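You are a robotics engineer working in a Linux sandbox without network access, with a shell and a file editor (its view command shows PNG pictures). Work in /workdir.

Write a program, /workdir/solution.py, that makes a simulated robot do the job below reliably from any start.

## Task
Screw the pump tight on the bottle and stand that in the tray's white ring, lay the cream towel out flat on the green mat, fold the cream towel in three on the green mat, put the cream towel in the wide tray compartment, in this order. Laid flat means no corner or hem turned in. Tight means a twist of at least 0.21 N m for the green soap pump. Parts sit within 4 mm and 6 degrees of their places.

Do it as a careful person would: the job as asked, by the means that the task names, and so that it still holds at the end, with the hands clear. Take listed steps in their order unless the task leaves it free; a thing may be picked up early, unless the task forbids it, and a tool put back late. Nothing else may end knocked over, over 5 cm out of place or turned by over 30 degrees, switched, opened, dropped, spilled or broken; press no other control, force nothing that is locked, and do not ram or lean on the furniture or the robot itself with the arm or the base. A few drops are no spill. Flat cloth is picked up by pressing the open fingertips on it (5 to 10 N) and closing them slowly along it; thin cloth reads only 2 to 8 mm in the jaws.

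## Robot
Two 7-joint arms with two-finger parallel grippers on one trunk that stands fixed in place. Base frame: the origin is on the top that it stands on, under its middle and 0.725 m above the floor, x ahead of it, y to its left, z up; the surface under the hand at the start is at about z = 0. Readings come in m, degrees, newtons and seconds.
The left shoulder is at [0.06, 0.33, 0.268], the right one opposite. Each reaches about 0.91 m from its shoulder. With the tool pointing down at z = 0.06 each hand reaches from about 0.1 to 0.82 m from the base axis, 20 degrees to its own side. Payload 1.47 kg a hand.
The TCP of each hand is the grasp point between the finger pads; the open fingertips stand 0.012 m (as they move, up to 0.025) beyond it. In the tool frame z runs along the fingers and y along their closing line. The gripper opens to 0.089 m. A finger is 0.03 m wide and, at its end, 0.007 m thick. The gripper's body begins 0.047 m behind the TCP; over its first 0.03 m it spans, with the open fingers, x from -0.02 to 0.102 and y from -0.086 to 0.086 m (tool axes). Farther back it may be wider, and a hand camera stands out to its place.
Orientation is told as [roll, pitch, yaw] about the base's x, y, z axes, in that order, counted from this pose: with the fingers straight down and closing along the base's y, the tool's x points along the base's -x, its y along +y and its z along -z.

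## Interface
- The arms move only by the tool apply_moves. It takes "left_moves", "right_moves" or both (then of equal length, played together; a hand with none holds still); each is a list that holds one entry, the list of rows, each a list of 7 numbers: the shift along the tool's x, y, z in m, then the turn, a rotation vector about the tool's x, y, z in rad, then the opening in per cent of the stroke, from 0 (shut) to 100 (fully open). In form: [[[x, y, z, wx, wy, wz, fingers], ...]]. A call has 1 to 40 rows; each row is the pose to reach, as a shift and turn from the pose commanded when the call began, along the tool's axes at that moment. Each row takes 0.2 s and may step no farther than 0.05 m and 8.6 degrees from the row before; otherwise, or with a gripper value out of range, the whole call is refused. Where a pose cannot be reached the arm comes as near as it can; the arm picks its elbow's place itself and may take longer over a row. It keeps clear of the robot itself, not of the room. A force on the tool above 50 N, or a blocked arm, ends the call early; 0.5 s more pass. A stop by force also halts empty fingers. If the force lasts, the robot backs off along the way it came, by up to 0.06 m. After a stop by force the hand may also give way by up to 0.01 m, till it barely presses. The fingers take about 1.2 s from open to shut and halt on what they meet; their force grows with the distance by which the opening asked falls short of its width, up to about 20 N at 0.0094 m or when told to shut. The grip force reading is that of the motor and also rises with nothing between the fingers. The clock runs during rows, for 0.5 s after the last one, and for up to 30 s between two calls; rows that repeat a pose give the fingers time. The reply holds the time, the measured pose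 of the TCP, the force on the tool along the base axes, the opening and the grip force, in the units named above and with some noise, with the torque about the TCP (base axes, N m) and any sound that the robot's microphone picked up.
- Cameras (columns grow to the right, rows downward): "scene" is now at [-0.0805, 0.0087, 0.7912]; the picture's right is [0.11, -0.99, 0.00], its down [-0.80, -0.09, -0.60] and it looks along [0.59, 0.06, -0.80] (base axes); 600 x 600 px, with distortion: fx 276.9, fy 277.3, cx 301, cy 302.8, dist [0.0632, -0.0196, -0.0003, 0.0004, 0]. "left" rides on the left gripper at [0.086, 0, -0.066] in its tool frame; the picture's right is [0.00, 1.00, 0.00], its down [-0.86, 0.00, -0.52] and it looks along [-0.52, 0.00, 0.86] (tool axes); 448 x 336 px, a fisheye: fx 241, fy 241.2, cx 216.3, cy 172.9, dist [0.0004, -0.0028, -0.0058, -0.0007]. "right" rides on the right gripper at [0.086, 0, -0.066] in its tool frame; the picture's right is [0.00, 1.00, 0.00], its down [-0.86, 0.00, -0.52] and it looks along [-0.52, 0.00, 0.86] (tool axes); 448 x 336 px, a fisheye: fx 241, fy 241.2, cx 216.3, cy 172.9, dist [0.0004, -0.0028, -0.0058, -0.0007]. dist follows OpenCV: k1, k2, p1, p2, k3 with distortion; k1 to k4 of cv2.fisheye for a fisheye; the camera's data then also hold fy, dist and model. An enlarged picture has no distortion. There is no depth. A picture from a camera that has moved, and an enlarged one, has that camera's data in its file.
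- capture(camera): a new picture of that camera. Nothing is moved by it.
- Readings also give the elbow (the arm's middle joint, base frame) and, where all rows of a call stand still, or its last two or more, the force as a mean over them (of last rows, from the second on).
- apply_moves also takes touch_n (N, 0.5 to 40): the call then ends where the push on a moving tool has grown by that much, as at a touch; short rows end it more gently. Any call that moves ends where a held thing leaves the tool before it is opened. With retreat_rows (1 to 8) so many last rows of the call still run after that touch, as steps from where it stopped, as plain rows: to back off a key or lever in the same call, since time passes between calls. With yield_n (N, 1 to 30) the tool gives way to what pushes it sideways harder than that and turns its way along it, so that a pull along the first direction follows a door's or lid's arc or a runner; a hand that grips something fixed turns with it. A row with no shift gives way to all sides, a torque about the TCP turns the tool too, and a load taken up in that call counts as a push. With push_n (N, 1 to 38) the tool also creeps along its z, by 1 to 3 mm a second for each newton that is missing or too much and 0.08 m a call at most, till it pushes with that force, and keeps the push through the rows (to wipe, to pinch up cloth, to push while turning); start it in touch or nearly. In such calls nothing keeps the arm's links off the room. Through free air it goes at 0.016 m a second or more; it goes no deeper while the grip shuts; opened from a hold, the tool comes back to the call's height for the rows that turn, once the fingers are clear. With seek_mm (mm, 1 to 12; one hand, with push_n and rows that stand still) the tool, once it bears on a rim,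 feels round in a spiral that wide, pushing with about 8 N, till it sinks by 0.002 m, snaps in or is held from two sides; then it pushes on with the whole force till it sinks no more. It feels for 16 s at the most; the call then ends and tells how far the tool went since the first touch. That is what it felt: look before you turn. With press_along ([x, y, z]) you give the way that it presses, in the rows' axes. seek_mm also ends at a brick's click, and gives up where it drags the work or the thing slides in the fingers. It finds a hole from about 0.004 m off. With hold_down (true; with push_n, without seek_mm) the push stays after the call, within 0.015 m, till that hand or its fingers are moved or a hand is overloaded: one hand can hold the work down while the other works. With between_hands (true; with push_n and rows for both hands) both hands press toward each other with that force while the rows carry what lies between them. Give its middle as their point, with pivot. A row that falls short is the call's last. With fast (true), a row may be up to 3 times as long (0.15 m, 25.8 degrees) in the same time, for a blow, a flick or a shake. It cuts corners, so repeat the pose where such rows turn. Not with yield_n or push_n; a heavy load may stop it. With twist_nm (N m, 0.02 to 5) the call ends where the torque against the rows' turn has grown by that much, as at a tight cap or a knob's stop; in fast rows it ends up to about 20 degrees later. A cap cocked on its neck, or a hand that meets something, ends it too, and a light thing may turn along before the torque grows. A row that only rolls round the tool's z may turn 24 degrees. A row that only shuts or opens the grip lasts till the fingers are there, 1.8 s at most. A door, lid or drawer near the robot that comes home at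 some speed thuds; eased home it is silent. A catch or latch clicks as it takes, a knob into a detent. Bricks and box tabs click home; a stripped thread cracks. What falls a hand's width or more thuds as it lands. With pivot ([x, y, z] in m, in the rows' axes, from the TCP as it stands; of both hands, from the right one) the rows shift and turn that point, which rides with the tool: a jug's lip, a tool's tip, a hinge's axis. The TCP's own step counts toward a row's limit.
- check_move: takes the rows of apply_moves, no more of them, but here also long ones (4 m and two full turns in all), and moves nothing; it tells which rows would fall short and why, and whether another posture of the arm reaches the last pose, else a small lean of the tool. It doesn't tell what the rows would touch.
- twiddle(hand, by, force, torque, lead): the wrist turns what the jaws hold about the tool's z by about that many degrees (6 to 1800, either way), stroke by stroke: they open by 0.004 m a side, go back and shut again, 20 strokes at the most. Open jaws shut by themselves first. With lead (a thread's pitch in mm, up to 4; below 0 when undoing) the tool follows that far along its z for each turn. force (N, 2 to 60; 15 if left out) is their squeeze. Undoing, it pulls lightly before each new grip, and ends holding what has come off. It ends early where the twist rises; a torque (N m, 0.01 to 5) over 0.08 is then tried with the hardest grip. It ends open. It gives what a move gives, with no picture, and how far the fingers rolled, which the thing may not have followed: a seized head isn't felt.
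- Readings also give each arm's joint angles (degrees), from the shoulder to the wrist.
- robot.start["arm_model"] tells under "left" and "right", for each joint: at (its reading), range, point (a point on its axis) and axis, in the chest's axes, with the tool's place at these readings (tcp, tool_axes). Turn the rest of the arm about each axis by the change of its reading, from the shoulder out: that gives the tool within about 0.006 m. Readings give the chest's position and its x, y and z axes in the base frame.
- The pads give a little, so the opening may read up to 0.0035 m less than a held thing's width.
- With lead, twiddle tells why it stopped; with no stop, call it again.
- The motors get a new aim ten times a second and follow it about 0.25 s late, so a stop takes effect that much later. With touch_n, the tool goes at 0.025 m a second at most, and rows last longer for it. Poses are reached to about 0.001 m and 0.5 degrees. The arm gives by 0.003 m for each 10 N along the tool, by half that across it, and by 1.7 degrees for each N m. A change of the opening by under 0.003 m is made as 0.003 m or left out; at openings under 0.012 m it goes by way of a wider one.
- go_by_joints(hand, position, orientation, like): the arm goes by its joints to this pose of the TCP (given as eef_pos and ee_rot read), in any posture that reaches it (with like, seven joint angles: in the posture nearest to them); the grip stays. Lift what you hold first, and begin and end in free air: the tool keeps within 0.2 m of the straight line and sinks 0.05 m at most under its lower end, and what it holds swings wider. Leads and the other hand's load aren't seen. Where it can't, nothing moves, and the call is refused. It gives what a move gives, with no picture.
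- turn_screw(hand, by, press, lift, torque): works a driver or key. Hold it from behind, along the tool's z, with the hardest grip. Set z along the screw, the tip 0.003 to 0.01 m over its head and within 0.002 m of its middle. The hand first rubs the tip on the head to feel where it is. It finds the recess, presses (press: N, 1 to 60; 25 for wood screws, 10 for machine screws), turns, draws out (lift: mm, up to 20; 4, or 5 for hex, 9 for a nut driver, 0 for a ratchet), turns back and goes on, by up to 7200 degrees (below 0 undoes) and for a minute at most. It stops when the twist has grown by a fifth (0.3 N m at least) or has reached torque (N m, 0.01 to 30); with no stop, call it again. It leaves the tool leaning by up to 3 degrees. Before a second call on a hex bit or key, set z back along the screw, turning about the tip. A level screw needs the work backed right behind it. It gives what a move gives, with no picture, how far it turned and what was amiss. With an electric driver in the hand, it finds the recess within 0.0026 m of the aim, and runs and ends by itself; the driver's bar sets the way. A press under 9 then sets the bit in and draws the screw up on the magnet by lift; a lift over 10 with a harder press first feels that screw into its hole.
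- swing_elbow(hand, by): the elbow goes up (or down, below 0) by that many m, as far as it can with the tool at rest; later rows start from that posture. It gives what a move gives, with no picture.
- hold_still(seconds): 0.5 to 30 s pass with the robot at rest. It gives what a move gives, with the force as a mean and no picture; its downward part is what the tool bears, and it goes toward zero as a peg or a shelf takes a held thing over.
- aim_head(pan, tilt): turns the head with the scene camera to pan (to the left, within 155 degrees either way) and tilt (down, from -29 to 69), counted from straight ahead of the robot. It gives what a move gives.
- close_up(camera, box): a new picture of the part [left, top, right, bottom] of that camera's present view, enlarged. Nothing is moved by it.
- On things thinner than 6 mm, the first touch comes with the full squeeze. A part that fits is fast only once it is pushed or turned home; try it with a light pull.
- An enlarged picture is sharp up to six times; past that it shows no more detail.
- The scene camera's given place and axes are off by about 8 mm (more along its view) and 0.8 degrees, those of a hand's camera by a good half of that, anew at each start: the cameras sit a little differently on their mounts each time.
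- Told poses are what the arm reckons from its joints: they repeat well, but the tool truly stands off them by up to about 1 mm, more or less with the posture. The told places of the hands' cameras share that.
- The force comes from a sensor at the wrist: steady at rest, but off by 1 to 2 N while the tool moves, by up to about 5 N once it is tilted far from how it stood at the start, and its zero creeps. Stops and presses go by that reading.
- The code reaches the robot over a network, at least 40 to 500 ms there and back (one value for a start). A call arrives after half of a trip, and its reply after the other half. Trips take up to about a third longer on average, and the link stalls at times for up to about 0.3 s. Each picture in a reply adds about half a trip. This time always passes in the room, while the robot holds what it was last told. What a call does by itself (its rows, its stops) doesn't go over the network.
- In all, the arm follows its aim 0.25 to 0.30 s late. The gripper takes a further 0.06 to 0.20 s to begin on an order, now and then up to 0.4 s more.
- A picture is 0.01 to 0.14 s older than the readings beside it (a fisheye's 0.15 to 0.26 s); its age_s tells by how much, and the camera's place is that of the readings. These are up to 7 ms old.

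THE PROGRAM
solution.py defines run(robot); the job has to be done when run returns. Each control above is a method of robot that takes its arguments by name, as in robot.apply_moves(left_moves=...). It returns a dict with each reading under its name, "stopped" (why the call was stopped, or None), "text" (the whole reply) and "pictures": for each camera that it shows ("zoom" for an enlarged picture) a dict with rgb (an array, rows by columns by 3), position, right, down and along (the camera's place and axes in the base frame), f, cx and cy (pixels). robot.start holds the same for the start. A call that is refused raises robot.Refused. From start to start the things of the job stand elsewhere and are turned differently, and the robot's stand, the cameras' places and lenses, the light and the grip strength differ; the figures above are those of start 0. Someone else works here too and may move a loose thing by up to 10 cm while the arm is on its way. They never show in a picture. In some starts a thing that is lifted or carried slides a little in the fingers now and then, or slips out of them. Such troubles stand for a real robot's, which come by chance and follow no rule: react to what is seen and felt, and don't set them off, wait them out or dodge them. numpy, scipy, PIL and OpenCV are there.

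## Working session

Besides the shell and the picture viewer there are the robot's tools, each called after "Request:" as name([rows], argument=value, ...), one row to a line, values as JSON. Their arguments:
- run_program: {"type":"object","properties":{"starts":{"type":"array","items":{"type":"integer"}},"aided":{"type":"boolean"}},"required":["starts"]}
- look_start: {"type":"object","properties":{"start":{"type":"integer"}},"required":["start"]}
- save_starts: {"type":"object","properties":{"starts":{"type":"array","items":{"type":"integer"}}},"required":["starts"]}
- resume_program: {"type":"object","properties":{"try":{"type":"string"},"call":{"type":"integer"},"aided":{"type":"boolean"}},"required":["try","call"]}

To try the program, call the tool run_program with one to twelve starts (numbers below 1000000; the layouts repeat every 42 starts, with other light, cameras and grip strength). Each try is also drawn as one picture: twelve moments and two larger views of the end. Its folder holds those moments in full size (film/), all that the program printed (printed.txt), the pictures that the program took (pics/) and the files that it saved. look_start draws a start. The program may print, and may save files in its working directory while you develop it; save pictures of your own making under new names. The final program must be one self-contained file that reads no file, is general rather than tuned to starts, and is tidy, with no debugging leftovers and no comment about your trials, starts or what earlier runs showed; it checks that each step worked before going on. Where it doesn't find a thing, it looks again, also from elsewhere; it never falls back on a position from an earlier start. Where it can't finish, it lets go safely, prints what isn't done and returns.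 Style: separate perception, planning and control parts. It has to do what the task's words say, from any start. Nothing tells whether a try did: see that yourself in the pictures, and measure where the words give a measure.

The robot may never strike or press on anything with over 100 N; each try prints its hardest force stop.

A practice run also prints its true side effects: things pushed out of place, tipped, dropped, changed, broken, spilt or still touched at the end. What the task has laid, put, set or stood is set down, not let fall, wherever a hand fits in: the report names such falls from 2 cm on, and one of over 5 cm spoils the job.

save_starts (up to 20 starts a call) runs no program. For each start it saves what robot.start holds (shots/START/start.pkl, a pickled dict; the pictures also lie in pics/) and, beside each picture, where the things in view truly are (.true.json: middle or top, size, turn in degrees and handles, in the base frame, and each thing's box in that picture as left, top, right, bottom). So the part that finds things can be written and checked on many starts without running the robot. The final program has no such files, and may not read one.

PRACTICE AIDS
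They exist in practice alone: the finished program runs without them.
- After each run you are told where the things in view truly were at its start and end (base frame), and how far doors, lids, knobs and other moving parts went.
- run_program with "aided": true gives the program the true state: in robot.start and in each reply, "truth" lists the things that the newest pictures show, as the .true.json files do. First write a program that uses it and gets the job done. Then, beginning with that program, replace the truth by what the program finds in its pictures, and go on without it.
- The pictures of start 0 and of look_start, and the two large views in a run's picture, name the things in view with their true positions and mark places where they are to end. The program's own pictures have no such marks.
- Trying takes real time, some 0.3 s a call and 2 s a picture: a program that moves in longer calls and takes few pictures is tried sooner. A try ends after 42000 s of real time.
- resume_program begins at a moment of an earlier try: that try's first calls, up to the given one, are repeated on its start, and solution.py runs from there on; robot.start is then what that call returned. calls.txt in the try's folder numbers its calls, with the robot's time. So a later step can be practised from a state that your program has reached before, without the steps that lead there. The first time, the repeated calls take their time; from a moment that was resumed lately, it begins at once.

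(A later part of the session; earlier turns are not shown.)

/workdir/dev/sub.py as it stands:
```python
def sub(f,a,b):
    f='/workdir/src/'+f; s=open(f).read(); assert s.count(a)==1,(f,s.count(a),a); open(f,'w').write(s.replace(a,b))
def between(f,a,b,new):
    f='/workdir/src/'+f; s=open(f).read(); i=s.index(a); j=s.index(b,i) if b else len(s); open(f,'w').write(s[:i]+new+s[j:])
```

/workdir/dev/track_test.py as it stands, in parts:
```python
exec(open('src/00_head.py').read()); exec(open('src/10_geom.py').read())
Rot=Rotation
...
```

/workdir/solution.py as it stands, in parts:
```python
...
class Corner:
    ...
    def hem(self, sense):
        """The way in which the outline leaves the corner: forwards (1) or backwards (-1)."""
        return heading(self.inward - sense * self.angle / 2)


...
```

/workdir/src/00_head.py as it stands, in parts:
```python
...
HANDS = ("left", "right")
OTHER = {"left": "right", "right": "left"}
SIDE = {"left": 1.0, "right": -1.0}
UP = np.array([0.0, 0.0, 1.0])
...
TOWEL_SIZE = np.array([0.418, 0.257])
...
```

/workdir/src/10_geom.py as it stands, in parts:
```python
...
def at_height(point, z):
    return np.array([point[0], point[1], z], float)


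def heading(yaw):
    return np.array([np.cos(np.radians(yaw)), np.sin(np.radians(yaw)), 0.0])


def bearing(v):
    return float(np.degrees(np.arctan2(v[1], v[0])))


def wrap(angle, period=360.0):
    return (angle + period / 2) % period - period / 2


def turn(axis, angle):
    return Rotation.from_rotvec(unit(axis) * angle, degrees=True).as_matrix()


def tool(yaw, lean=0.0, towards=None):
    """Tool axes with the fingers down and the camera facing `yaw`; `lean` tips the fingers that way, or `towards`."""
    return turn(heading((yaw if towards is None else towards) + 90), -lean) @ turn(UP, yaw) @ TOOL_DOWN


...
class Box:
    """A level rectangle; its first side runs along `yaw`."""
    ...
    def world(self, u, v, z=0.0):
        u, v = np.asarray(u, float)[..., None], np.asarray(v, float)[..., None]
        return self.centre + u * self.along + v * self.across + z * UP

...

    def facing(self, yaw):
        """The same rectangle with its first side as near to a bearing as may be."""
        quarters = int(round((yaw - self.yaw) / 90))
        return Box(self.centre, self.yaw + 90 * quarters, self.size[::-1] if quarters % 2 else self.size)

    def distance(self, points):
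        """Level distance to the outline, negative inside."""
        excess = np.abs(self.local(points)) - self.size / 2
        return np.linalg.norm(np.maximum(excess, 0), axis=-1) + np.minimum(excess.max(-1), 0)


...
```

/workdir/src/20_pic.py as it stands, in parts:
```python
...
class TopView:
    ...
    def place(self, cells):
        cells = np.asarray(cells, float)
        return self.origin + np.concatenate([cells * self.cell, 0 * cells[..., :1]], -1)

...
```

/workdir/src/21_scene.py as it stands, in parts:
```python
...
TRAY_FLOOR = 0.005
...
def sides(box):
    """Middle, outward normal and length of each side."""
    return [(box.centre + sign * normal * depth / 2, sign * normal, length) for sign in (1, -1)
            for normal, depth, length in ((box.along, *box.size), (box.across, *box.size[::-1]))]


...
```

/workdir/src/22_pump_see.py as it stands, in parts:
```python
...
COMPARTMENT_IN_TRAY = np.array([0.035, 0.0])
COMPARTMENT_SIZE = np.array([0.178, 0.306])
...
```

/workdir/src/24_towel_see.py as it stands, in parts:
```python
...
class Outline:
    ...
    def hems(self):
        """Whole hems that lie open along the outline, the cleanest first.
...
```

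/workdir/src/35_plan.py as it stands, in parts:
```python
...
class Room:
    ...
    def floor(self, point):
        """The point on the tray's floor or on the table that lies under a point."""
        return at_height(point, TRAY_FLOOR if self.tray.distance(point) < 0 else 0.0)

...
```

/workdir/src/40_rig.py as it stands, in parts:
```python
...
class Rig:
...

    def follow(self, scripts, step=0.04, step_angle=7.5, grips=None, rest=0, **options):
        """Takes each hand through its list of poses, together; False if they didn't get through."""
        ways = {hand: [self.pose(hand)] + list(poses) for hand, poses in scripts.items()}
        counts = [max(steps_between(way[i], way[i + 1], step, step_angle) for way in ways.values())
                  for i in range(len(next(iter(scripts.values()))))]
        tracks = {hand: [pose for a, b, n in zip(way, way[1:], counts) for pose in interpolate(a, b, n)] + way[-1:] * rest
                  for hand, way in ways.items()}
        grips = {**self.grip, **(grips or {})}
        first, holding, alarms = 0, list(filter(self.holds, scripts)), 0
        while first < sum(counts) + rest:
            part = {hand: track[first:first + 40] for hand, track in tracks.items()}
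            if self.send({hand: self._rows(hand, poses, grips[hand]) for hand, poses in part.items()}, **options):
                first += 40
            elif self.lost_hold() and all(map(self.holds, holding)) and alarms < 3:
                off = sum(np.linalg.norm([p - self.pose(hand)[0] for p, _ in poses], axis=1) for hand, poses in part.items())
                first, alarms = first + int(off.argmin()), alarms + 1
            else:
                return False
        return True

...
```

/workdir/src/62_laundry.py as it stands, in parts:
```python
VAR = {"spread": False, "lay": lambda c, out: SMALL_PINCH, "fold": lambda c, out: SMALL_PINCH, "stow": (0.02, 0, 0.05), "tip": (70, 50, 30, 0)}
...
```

```bash
cd /workdir; sed -n 1,45p src/36_pump_plan.py; sed -n 1,22p src/22_pump_see.py; cat dev/pmock.py | head -30; grep -E '^#(8[4-9]|9[0-9]|10[0-4]) ' runs/020_start13/log.txt | cut -c1-230
```

```text
# ---------------------------------------------------------------- planning: the pump and the bottle

COLLAR_ON_RIM = 0.0985          # heights of the collar's middle over the floor that the bottle stands on
COLLAR_ON_THREAD = 0.092
COLLAR_SEATED = 0.088
COLLAR_IN_SIGHT = 0.2
SIDE_GRIP_LEAN = 20.0
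GRIP_ABOVE_COLLAR = 0.016
BODY_BELOW_COLLAR = 0.056
THREAD_PITCH = 0.004


class Held:
    """The pump as it sits in a hand."""

    def __init__(self, pose, pump):
        self.collar, self.axes = pose[1].T @ (pump.collar - pose[0]), pose[1].T @ pump.axes

    def pump(self, pose):
        return Pump(pose[0] + pose[1] @ self.collar, pose[1] @ self.axes)

    def pointing(self, stem, collar, axes):
        """The tool pose close to `axes` that gives the pump's stem a direction and puts its collar at a point."""
        axes = Rotation.align_vectors([stem], [axes @ self.axes[:, 2]])[0].as_matrix() @ axes
        return collar - axes @ self.collar, axes

    def upright(self, collar, axes):
        return self.pointing(UP, collar, axes)

    def sighting(self, target, height, axes, through):
        """The upright pose, with the collar at a height, that shows a target in line with a point of the tool frame."""
        position, axes = self.upright(UP * height, axes)
        eye, sight = position + axes @ CAMERA_IN_TOOL, axes @ (through - CAMERA_IN_TOOL)
        return position + target - eye - sight * (target[2] - eye[2]) / sight[2], axes


def bottle_balls(foot, with_pump=False):
    sizes = [(0.02, 0.028), (0.05, 0.028), (0.08, 0.02)] + [(0.11, 0.03)] * with_pump
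    return np.array([[*(foot + UP * height), radius] for height, radius in sizes])


def side_grip(pump, way, lean):
    """The pose that takes the collar from a side, with the camera at the head's end."""
    way = unit(way - pump.stem * (way @ pump.stem))
    axes = turn(np.cross(way, pump.stem), -lean) @ np.column_stack([pump.stem, np.cross(way, pump.stem), way])
# ---------------------------------------------------------------- perception: the pump, the bottle and the ring

def hoop(radius, height, out=0.0):
    angles = np.linspace(0, 2 * np.pi, 24, endpoint=False)
    return np.column_stack([out + radius * np.cos(angles), radius * np.sin(angles), np.full(24, height)])


# The pump's parts as convex shapes, green or not, from the collar's middle: x along the nozzle, z up the stem.
PUMP_PARTS = [(np.vstack([hoop(*h) for h in part]), green) for part, green in (
    ([(0.0147, -0.0086), (0.0147, 0.0061), (0.0122, 0.0086)], 1),
    ([(0.0147, 0.0061)], 1),
    ([(0.0089, 0.0086), (0.0089, 0.0117)], 0),
    ([(0.0066, 0.0244), (0.0066, 0.0335)], 1),
    ([(0.0086, 0.0325), (0.0086, 0.0386), (0.0061, 0.0411), (0.003, 0.0345, 0.0295), (0.003, 0.0386, 0.0295)], 1))]
PUMP_GREEN_MIDDLE = np.array([0.003, 0.0, 0.013])
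COLLAR_RADIUS = 0.0145
BOTTLE_RADIUS = 0.025
NECK_HEIGHT = 0.091
# White circles: radius, how far beside it the white has ended, and height over the floor that they stand on.
NECK_CIRCLES = [(0.011, 0.0022, NECK_HEIGHT), (0.013, 0.003, 0.0745)]
BOTTLE_CIRCLES = NECK_CIRCLES + [(0.0205, 0.005, 0.004)]
RING_CIRCLE = (0.029, 0.0045, 0.007)
# dry run of the pump job on the kinematic mock: pmock.py tilt shift start...
exec(open('/workdir/dev/mock.py').read())
import time,warnings; warnings.filterwarnings('ignore')
def dry(s,tilt,shift):
    m,rig,eyes,cl,T=setup(s); room=rig.planner.room; room.things={}; rng=np.random.default_rng(s)
    P=T['green soap pump']; a=heading(P['yaw']+90); a=a*np.sign(a@heading(T['washstand tray']['yaw']))
    W=dict(pump=Pump(np.array(P['centre'])+0.031*a,np.column_stack([np.cross(UP,a),UP,a]) ,0.9),foot=at_height(T['ribbed bottle']['centre'],0.005),by=None,holder=None,joined=False)
    if shift:
        comp=compartment(room.tray)
        for _ in range(200):
            d=at_height(rng.uniform(-0.1,0.1,2),0); k=rng.integers(2); p=W['pump'].collar+d*k; f=W['foot']+d*(1-k)
            if np.linalg.norm(d)<0.1 and room.tray.distance(f)<-0.035 and room.tray.distance(np.array([p+0.04*a,p-0.085*a])).max()<-0.02 and min(np.linalg.norm((p+t*a-f)[:2]) for t in(-0.08,-0.04,0,0.04))>0.06: break
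        W['pump']=Pump(p,W['pump'].axes,0.9); W['foot']=f
    ring=room.tray.world(*RING_IN_TRAY,TRAY_FLOOR); real=m.apply_moves
    def pump():
        if W['by']: p=W['held'].pump(m.pose(W['by'])); W['pump']=Pump(p.collar,p.axes,0.9)
        return W['pump']
    def apply_moves(twist_nm=None,**k):
        pump(); r=real(**k)
        for h in HANDS:
            if h+'_moves' not in k: continue
            g=k[h+'_moves'][0][-1][6]; pos,ax=m.pose(h)
            if g>0 and W['by']==h:
                p=pump(); W['by']=None
                if not W['holder'] and not W['joined']: W['pump']=Pump(at_height(p.collar,room.floor(p.collar)[2]+0.0145),p.axes,0.9)
            if g>0 and W['holder']==h: W['holder']=None
            if g==0:
                d=np.linalg.norm(pos-pump().collar)
                if W['by']==h or (d<0.03 and W['holder']!=h):
                    if W['by']!=h:
#84 go_by  t=201.4/1616 l p=[0.584,0.2236,0.1205] r=[-0.3,0.2,91.7] F=[0.2,-0.3,-0.1] T=[0.04,0.04,0.0] g=0.0449/0.1
#85 go_by  t=203.5/1623 r p=[0.3617,-0.3291,0.3984] r=[0.2,0.0,162.2] F=[0.9,-0.2,0.4] T=[0.04,0.14,0.01] g=0.0445/0.0
#86 go_by  t=206.4/1631 r p=[0.3592,0.214,0.1204] r=[0.0,0.1,-133.3] F=[0.0,-0.6,0.2] T=[0.09,0.01,0.02] g=0.0445/0.0
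#87 close_up {'camera': 'scene', 'box': [213, 167, 401, 356]}
#88 apply  t=208.1/1637 l p=[0.5829,0.2228,0.0545] r=[0.1,-0.2,91.7] F=[0.4,-0.4,-0.3] T=[0.06,0.07,0.0] g=0.0497/0.1
#89 apply {'touch_n': 3} t=210.6/1651 l p=[0.584,0.2234,0.0273] r=[0.1,-0.2,91.6] F=[0.5,-0.2,1.2] T=[0.03,0.1,0.0] g=0.0501/0.2
#90 apply {'push_n': 8,'press_along': [0.003490651415223732,-0.0017453177327606357,0.9999923845803573]} t=218.4/1759 l p=[0.5855,0.2234,0.0282] r=[0.3,0.1,91.3] F=[-0.1,0.1,7.8] T=[0.09,0.14,-0.02] g=0.006/13.3
#91 apply  t=219.8/1778 l p=[0.5834,0.2233,0.0308] r=[0.5,0.1,91.3] F=[0.1,-0.3,0.5] T=[0.03,0.09,-0.01] g=0.0044/27.8
#92 apply  t=220.8/1791 l p=[0.5831,0.2234,0.0508] r=[0.4,0.1,91.3] F=[0.2,-0.3,-0.4] T=[0.0,0.08,-0.01] g=0.0044/27.8
#93 capture {'camera': 'left'}
#94 apply  t=222.2/1806 r p=[0.3595,0.2144,0.0554] r=[0.1,0.1,-133.2] F=[0.5,-0.7,0.8] T=[0.12,0.06,0.02] g=0.0497/0.0
#95 apply {'touch_n': 3} t=224.8/1832 r p=[0.3595,0.2148,0.0268] r=[0.2,0.1,-133.3] F=[0.1,-0.4,2.4] T=[0.0,0.0,0.0] g=0.0497/0.6
#96 apply {'push_n': 8,'press_along': [-0.001745328365898309,-0.0034906460986589448,0.9999923845803573]} t=232.7/1938 r p=[0.363,0.2147,0.0279] r=[0.4,0.2,-133.6] F=[2.9,-2.2,8.1] T=[-0.01,-0.03,0.0] g=0.0044/7.0
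#97 apply  t=233.5/1949 r p=[0.3599,0.2139,0.0302] r=[0.3,-0.2,-133.4] F=[3.1,-0.5,0.8] T=[0.08,0.07,0.0] g=0.0044/6.6
#98 apply  t=234.5/1963 r p=[0.3592,0.2144,0.0501] r=[0.2,-0.2,-133.4] F=[1.9,-0.4,0.1] T=[0.05,0.07,0.0] g=0.0044/6.5
#99 capture {'camera': 'right'}
#100 apply  t=240.3/2036 l p=[0.5898,-0.0116,0.0388] r=[0.0,0.1,91.5] F=[-1.7,0.4,0.7] T=[0.04,0.11,-0.04] g=0.0044/27.7
#100 apply  t=240.3/2036 r p=[0.3668,-0.0347,0.036] r=[-40.4,33.0,-146.0] F=[1.9,0.1,0.5] T=[-0.04,0.01,0.01] g=0.004/5.7
#101 apply  t=242.2/2058 l p=[0.5902,-0.011,0.038] r=[0.0,0.1,91.5] F=[0.2,-0.4,0.5] T=[0.08,0.04,-0.01] g=0.0312/0.0
#101 apply  t=242.2/2058 r p=[0.3662,-0.0345,0.0363] r=[-40.5,32.9,-145.9] F=[-0.2,1.0,2.4] T=[-0.1,0.01,0.02] g=0.0308/0.1
#102 apply  t=244.3/2075 l p=[0.5902,-0.011,0.1183] r=[0.0,0.1,91.5] F=[0.6,-0.3,-0.6] T=[0.05,0.09,0.0] g=0.0312/0.0
#102 apply  t=244.3/2075 r p=[0.3669,-0.0725,0.0974] r=[-39.8,32.6,-145.7] F=[0.4,0.2,0.1] T=[-0.02,0.04,0.06] g=0.0308/0.1
#103 go_by  t=246.6/2080 l p=[0.4959,0.3301,0.7403] r=[-0.1,71.9,180.0] F=[0.7,-0.8,-1.5] T=[0.05,-0.13,0.09] g=0.0312/0.1
#104 go_by  t=250.1/2089 r p=[0.4966,-0.3296,0.7395] r=[-0.1,71.9,-179.9] F=[1.7,0.5,0.4] T=[-0.02,0.14,-0.05] g=0.0308/0.1
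```

```bash
cd /workdir; cp -r src /tmp/src_before_towel; cat > src/37_cloth_plan.py <<'E'
# ---------------------------------------------------------------- planning: the towel

PINCH_HEIGHT = 0.02
FINGER_REACH = 0.025            # of the shut fingers beyond the TCP
HOVER_HEIGHT = 0.12
LAY_HEIGHT = 0.034
HANG_HEIGHT = 0.52
HEM_INSET = 0.028               # from a hem to the middle of the fingers that pinch it
SIDE_INSET = 0.02               # and from the hem's end
DIAGONAL_SPAN = 0.41
DOUBLED_SIZE = np.array([0.48, 0.22])
FEET = [(0.0, 0.0, 0.05), (0.06, 0.33, 0.075), (0.06, -0.33, 0.075)]         # of the pole and the arms: x, y, radius


def compartment(tray):
    return Box(tray.world(*COMPARTMENT_IN_TRAY), tray.yaw + 90, COMPARTMENT_SIZE[::-1])


def gap_to_circles(points, circles):
    return np.min([np.linalg.norm(points[..., :2] - (x, y), axis=-1) - radius for x, y, radius in circles], axis=0)


class Sites:
    """Rates places for the towel: on the mat, give or take `overhang`, and clear of all that stands about."""

    def __init__(self, room, overhang):
        self.mat, self.view = room.mat, room.clutter.view
        points = self.view.points
        standing = FEET + [thing[-1, [0, 1, 3]] + [0, 0, 0.015] for thing in room.things.values()]
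        wishes = [(room.tray.distance(points), 0.025, 0.015), (room.clutter.field, 0.03, 0.012),
                  (gap_to_circles(points, standing), 0.03, 0.02)]
        self.crowding = sum((np.maximum(wish - gap, 0) / scale) ** 2 for gap, wish, scale in wishes)
        self.field = self.crowding + (np.maximum(room.mat.distance(points) + 0.012, 0) / overhang) ** 2

    def _costs(self, centres, yaw, size):
        spots = Box([0, 0], yaw, size).grid(17, 11)
        values = self.view.at(self.field, centres[:, None] + spots)
        return values.max(1) + 6 * values.mean(1) + np.sum((centres[:, :2] - [0.4, 0.0]) ** 2, axis=1) / 0.25 ** 2

    def cost(self, box):
        return float(self._costs(box.centre[None], box.yaw, box.size)[0])

    def crowded(self, middle, yaw, length):
        """How hemmed in a line is."""
        return float(self.view.at(self.crowding, Box(middle, yaw, [length, 0]).grid(15, 1)).max())

    def best(self, size):
        """The better sites for a rectangle as (cost, box), the best first; they differ in their bearings."""
        found = []
        for quarter, slant in itertools.product((0, 90), (0, -6, 6, -15, 15, -30, 30, 45)):
            yaw, centre = 90 + wrap(self.mat.yaw + quarter + slant - 90, 180), self.mat.centre
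            for reach in (0.3, 0.04):
                centres = Box(centre, self.mat.yaw, [reach, reach]).grid(15, 15)
                costs = self._costs(centres, yaw, size)
                centre = centres[costs.argmin()]
            found.append((costs.min() + abs(slant) / 60, Box(centre, yaw, size)))
        found.sort(key=lambda site: site[0])
        return [site for i, site in enumerate(found) if site[0] < found[0][0] + 6
                and all(abs(wrap(site[1].yaw - better.yaw, 180)) > 10 for _, better in found[:i])]


class Pinch:
    """A way of pinching the cloth at a point.

    `outlet` is the bearing in which the cloth leaves the fingers; they close across it, turned by `twist`."""

    def __init__(self, point, outlet, twist, opening, cost=0.0, lean=0.0, scoop=0.0):
        self.point, self.outlet, self.twist, self.opening, self.cost, self.lean = point, outlet, twist, opening, cost, lean
        self.axes = turn(heading(outlet - 90), scoop) @ tool(outlet + twist, lean)

    def pose(self, height):
        tip = self.point + UP * (height - PINCH_HEIGHT + 0.015 * abs(np.sin(np.radians(self.lean))))
        return tip - self.axes[:, 2] * PINCH_HEIGHT, self.axes

    def held(self, position, outlet, lean=(0.0, 0.0)):
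        """The pose that holds the cloth at a position with its outlet turned to a bearing."""
        return position, tool(outlet + self.twist, *lean)


class Way:
    """A script that begins over a pinch and goes on from it."""

    def __init__(self, pinch, poses, cost=0.0):
        self.pinch, self.cost = pinch, pinch.cost + cost
        self.poses = [pinch.pose(HOVER_HEIGHT), pinch.pose(PINCH_HEIGHT)] + poses


def fingers_clear(room, point, yaw, opening):
    """Whether the open fingertips can land at a point without meeting the tray's walls, the robot or anything else."""
    spots = Box(point, yaw, [0.034, opening + 0.03]).grid(3, 7)
    walls = room.tray.distance(spots)
    inside = compartment(room.tray).distance(spots).max() < 0
    return (inside or walls.min() > 0.004) and gap_to_circles(spots, FEET).min() > 0.005 and room.clutter.distance(spots).min() > 0


def pinches_among(room, places, outlet, opening, scoop=0.0):
    """Pinches at the cheapest of the places (cost, point, twist) that are clear, with the hand turned and leant variously."""
    clear = [place for place in sorted(places, key=lambda place: place[0]) if fingers_clear(room, place[1], outlet + place[2], opening)]
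    return [Pinch(room.floor(point), outlet, twist + flip, opening, cost + abs(lean) / 20, lean, scoop)
            for cost, point, twist in clear[:2] for flip in (0, 180) for lean in (0, 25, -25)]


def corner_pinches(room, corner):
    """Wide pinches that gather a corner from both sides."""
    places = [(60 * more + abs(twist) / 30, corner.point + heading(corner.inward) * (0.025 + more), twist)
              for more in (0.0, 0.01, 0.025, 0.045, 0.075) for twist in (0, -20, 20, -45, 45, 90)]
    return pinches_among(room, places, corner.inward, 0.071)


def hem_pinches(room, hem, corner, style=None):
    """Pinches that raise a ridge along a hem, near one of its ends."""
    inset, aside, twist, opening = style or (HEM_INSET, SIDE_INSET, 90, 0.04)
    along = hem.along if corner is hem.corners[0] else -hem.along
    places = [(40 * more + 120 * deeper, corner.point + along * (aside + more) - hem.outward * (inset + deeper), twist)
              for more in (0.0, 0.02, 0.045) for deeper in (0.0, 0.012, 0.025)]
    return pinches_among(room, places, bearing(-hem.outward), opening)


def leaning(hand, point, angle):
    """A lean (angle, bearing) that eases a point: outwards for reach, inwards near the arm's own foot."""
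    offset, angle = point - [0.06, 0.33 * SIDE[hand], 0.07], min(angle, 25) if point[2] < 0.1 else angle
    if np.linalg.norm(offset[:2]) < 0.32 and np.linalg.norm(offset) < 0.45:
        return 0.9 * angle, 180
    return (angle, bearing(offset)) if np.linalg.norm(offset) > 0.55 else (0, 0)


class Trail:
    """Lifting the towel by one point and drawing it down again, so that its lowest corner lies out on the site."""

    def __init__(self, site, hand):
        self.site, self.hand, self.aside = site, hand, site.along * SIDE[hand]
        self.start, self.outlet = site.centre - self.aside * 0.07, bearing(-self.aside)

    def ways(self, pinches):
        points = [self.start + self.aside * run + UP * height
                  for run, height in ((0.0, HANG_HEIGHT), (0.08, 0.44), (0.29, 0.22), (0.29, 0.06))]
        return [Way(pinch, [pinch.pose(0.2)] + [pinch.held(p, self.outlet + slack, leaning(self.hand, p, lean)) for p in points],
                    abs(slack) / 120 + lean / 250)
                for pinch in pinches for slack in (0, -60, 60, -120, 120) for lean in (0, 25, 50)]

    def is_whole(self, tail):
        """Whether the tail came down as early as it does when the towel hangs from a corner."""
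        return (tail - self.start) @ self.aside < 0.11


class Lay:
    """Holding the towel up by two points and drawing it down on a site.

    The site's first side points from the right hand to the left one; the hands go across it, `sense` times to its right."""

    def __init__(self, points, over, site, sense, spans, inset):
        self.site, self.span, depth, onward = site, spans[1], site.size[1], -site.across * sense
        self.first_yaw = 90 + wrap(bearing(points["left"] - points["right"]) - 90)
        self.swivel = 90 + wrap(site.yaw - 90) - self.first_yaw
        top = depth - inset + 0.035
        end = site.centre + onward * (depth / 2 - inset - 0.017)
        self.start = end - onward * (depth - inset + 0.016)
        self.frames = [(over + (self.start - over) * t + UP * (top + 0.045 - 0.03 * t), self.swivel * t, spans[0])
                       for t in np.linspace(0, 1, 2 + int(abs(self.swivel) // 45))]
        self.frames += [(middle, self.swivel, self.span) for middle in (
            self.start + onward * 0.07 + UP * (top - 0.06), end - onward * 0.04 + UP * (LAY_HEIGHT + 0.012), end + UP * LAY_HEIGHT)]

    def cost(self, sites):
        """How awkward it is likely to be; infinite where the hands would cross."""
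        slants = np.abs([self.first_yaw - 90, self.first_yaw + self.swivel - 90])
        if slants.max() > 112:
            return np.inf
        return 0.5 * np.sum((slants / 90) ** 2) + abs(self.swivel) / 150 + 0.15 * sites.crowded(self.start, self.site.yaw, self.span)

    def ways(self, hand, pinches, slacks=(0,)):
        points = [(middle + heading(self.first_yaw + swivel) * span / 2 * SIDE[hand], swivel) for middle, swivel, span in self.frames]
        return [Way(pinch, [pinch.pose(0.07)] + [pinch.held(p, pinch.outlet + swivel + slack, leaning(hand, p, lean)) for p, swivel in points],
                    abs(slack) / 40 + lean / 125) for pinch in pinches for slack in slacks for lean in (0, 25, 50)]


def hem_lays(room, sites, hem):
    """Choices (cost, lay, ways of a hand) for laying the towel out by one of its hems."""
    square = {corner: corner.fault < 1.6 and corner.angle > 70 for corner in hem.corners}
    pinches = {c: hem_pinches(room, hem, c) if square[c] else corner_pinches(room, c) for c in hem.corners}
    if not all(pinches.values()):
        return
    held = [pinches[corner][0].point for corner in hem.corners]
    over, span = at_height(np.mean(held, 0) - hem.outward * 0.35 * hem.depth, 0.0), hem.length - 2 * SIDE_INSET
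    spans = min(span, np.linalg.norm(held[0] - held[1])) - 0.005, span
    for (cost, site), half_turn, sense in itertools.product(sites.best(TOWEL_SIZE), (0, 180), (1, -1)):
        corners = dict(zip(HANDS, hem.corners[::-sense]))
        lay = Lay({hand: corners[hand].point for hand in HANDS}, over, site.facing(site.yaw + half_turn + 90 * (not hem.long)),
                  sense, spans, HEM_INSET)
        yield (hem.fault + cost + lay.cost(sites), lay,
               lambda hand, lay=lay, at=corners: lay.ways(hand, pinches[at[hand]], (0,) if square[at[hand]] else (0, -30, 30)))


def diagonal_lays(room, sites, trail, held, pose, tail):
    """Choices for laying the trailed towel down doubled, with its tail in the second hand."""
    hand, other = trail.hand, OTHER[trail.hand]
    pinches = {hand: [Pinch(at_height(pose[0], 0.0), trail.outlet, held.twist, held.opening)], other: corner_pinches(room, tail)}

    def ways(lay, h):
        found = lay.ways(h, pinches[h], (0, -30, 30, -70, 70))
        for way in found if h == hand else []:
            way.poses[:3] = [pose] * 3
        return found
    for sense in (1, -1):
        lay = Lay({hand: pose[0], other: tail.point}, trail.site.centre, trail.site, sense, (0.34, DIAGONAL_SPAN), 0.0)
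        yield lay.cost(sites), lay, lambda h, lay=lay: ways(lay, h)


def fold_ways(pinches, crease, out, tip_over, below):
    """Turning the flap that lies towards `out` over a crease, onto cloth that is `below` thick."""
    ways = []
    for pinch in pinches:
        reach, poses = 2 * (pinch.point - crease) @ out - VAR["short"](pinch), []
        for angle in (25, 60, 90, 120, 155, 180):
            share, rise = (1 - np.cos(np.radians(angle))) / 2, np.sin(np.radians(angle)) * 0.36 * reach
            axes = turn(np.cross(out, UP), tip_over * angle / 180) @ pinch.axes
            tips = pinch.point - out * reach * share + UP * (rise + 0.004 + angle / 180 * (below + 0.004 + tip_over / 7000))
            poses.append((tips - axes[:, 2] * FINGER_REACH, axes))
        away = poses[-1][0] + (-out * 0.045 if VAR["sweep"] else -axes[:, 2] * 0.04)
        ways.append(Way(pinch, poses + [(away, axes), (away + UP * 0.06, axes)]))
    return ways


def folds(room, hem, crease, below):
    """Choices for folding the towel's end over with both hands."""
    pinches = {corner: hem_pinches(room, hem, corner, VAR["fold"]) for corner in hem.corners}
    for sense, (rank, tip_over) in itertools.product((1, -1), enumerate(VAR["tip"])):
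        corners = dict(zip(HANDS, hem.corners[::-sense]))
        if hem.along[1] * sense > -0.4:
            yield (3.0 * rank - hem.along[1] * sense, None,
                   lambda hand, at=corners, tip_over=tip_over: fold_ways(pinches[at[hand]], crease, hem.outward, tip_over, below))


def stow_ways(room, packet):
    """Taking the folded towel by one end, carrying it to the tray and drawing it down into the compartment."""
    (inset, twist, opening, scoop), place, ways = VAR["stow"], compartment(room.tray), []
    drop = packet.size[0] - inset
    for end, sense in itertools.product((1, -1), (1, -1)):
        places = [(40 * abs(aside), packet.world(end * (packet.size[0] / 2 - inset), aside), twist) for aside in (0.0, -0.02, 0.02)]
        onward = place.along * sense
        last = place.centre + onward * (packet.size[0] / 2 - inset - 0.02) + UP * (TRAY_FLOOR + LAY_HEIGHT + 0.006)
        first = at_height(last - onward * (drop + 0.005), TRAY_FLOOR + drop + 0.035)
        passing = [gap_to_circles(np.linspace(packet.centre, first, 12), thing[:, [0, 1, 3]]).min() for thing in room.things.values()]
        height = drop + (0.18 if min(passing, default=1.0) < 0.11 else 0.09)
        points = [at_height(first + onward * 0.03, height), first, first + onward * 0.06 - UP * 0.05,
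                  last - onward * 0.035 + UP * 0.018, last, last + UP * 0.1]
        for pinch, tilt in itertools.product(pinches_among(room, places, bearing(-end * packet.along), opening, scoop), (0, 25, -25, 45)):
            axes = tool(bearing(-onward) + pinch.twist, tilt, bearing(-onward))
            ways.append(Way(pinch, [pinch.pose(0.05), (at_height(packet.centre, height), pinch.axes)] + [(p, axes) for p in points],
                            abs(tilt - 10) / 50))
    return ways


E
python3 - <<'E'
exec(open('/workdir/dev/sub.py').read())
sub('10_geom.py','''    def facing(self, yaw):''','''    def grid(self, *counts):
        """Points that are spread evenly over the rectangle, its outline included."""
        u, v = np.meshgrid(*(np.linspace(-0.5, 0.5, count) * size for count, size in zip(counts, self.size)))
        return self.world(u.ravel(), v.ravel())

    def facing(self, yaw):''')
s=open('/workdir/src/10_geom.py').read().rstrip('\n')
s+='''


def smoothed(start, track, width=5):
    """The running mean of a track of poses: it sets off and stops gently, so that what hangs from the hand hardly swings."""
    poses = [start] * (width - 1) + track + track[-1:] * (width - 1)
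    positions, spins = np.array([pose[0] for pose in poses]), Rotation.from_matrix([pose[1] for pose in poses])
    return [(positions[i:i + width].mean(0), spins[i:i + width].mean().as_matrix()) for i in range(len(poses) - width + 1)]


'''
open('/workdir/src/10_geom.py','w').write(s)
sub('40_rig.py','''grips=None, rest=0, **options):
        """Takes each hand''','''grips=None, rest=0, smooth=False, **options):
        """Takes each hand''')
sub('40_rig.py','''                  for hand, way in ways.items()}
        grips =''','''                  for hand, way in ways.items()}
        if smooth:
            tracks = {hand: smoothed(ways[hand][0], track) for hand, track in tracks.items()}
        grips =''')
sub('40_rig.py','while first < sum(counts) + rest:','while first < max(map(len, tracks.values())):')
E
grep -n "COMPARTMENT\|RING_IN_TRAY" src/*.py | head; grep -n -A12 "def oriented_tray" src/*.py
```

```text
src/22_pump_see.py:23:RING_IN_TRAY = np.array([-0.0925, -0.0695])
src/22_pump_see.py:24:COMPARTMENT_IN_TRAY = np.array([0.035, 0.0])
src/22_pump_see.py:25:COMPARTMENT_SIZE = np.array([0.178, 0.306])
src/22_pump_see.py:145:    return Box(Box(ring, yaw, tray.size).world(*-RING_IN_TRAY), yaw, tray.size)
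src/37_cloth_plan.py:16:    return Box(tray.world(*COMPARTMENT_IN_TRAY), tray.yaw + 90, COMPARTMENT_SIZE[::-1])
src/22_pump_see.py:142:def oriented_tray(tray, ring):
src/22_pump_see.py-143-    """The tray turned so that its wide compartment lies along its first axis, and set by its ring."""
src/22_pump_see.py-144-    yaw = tray.yaw + (180 if tray.local(ring)[0] > 0 else 0)
src/22_pump_see.py-145-    return Box(Box(ring, yaw, tray.size).world(*-RING_IN_TRAY), yaw, tray.size)
src/22_pump_see.py-146-
src/22_pump_see.py-147-
```

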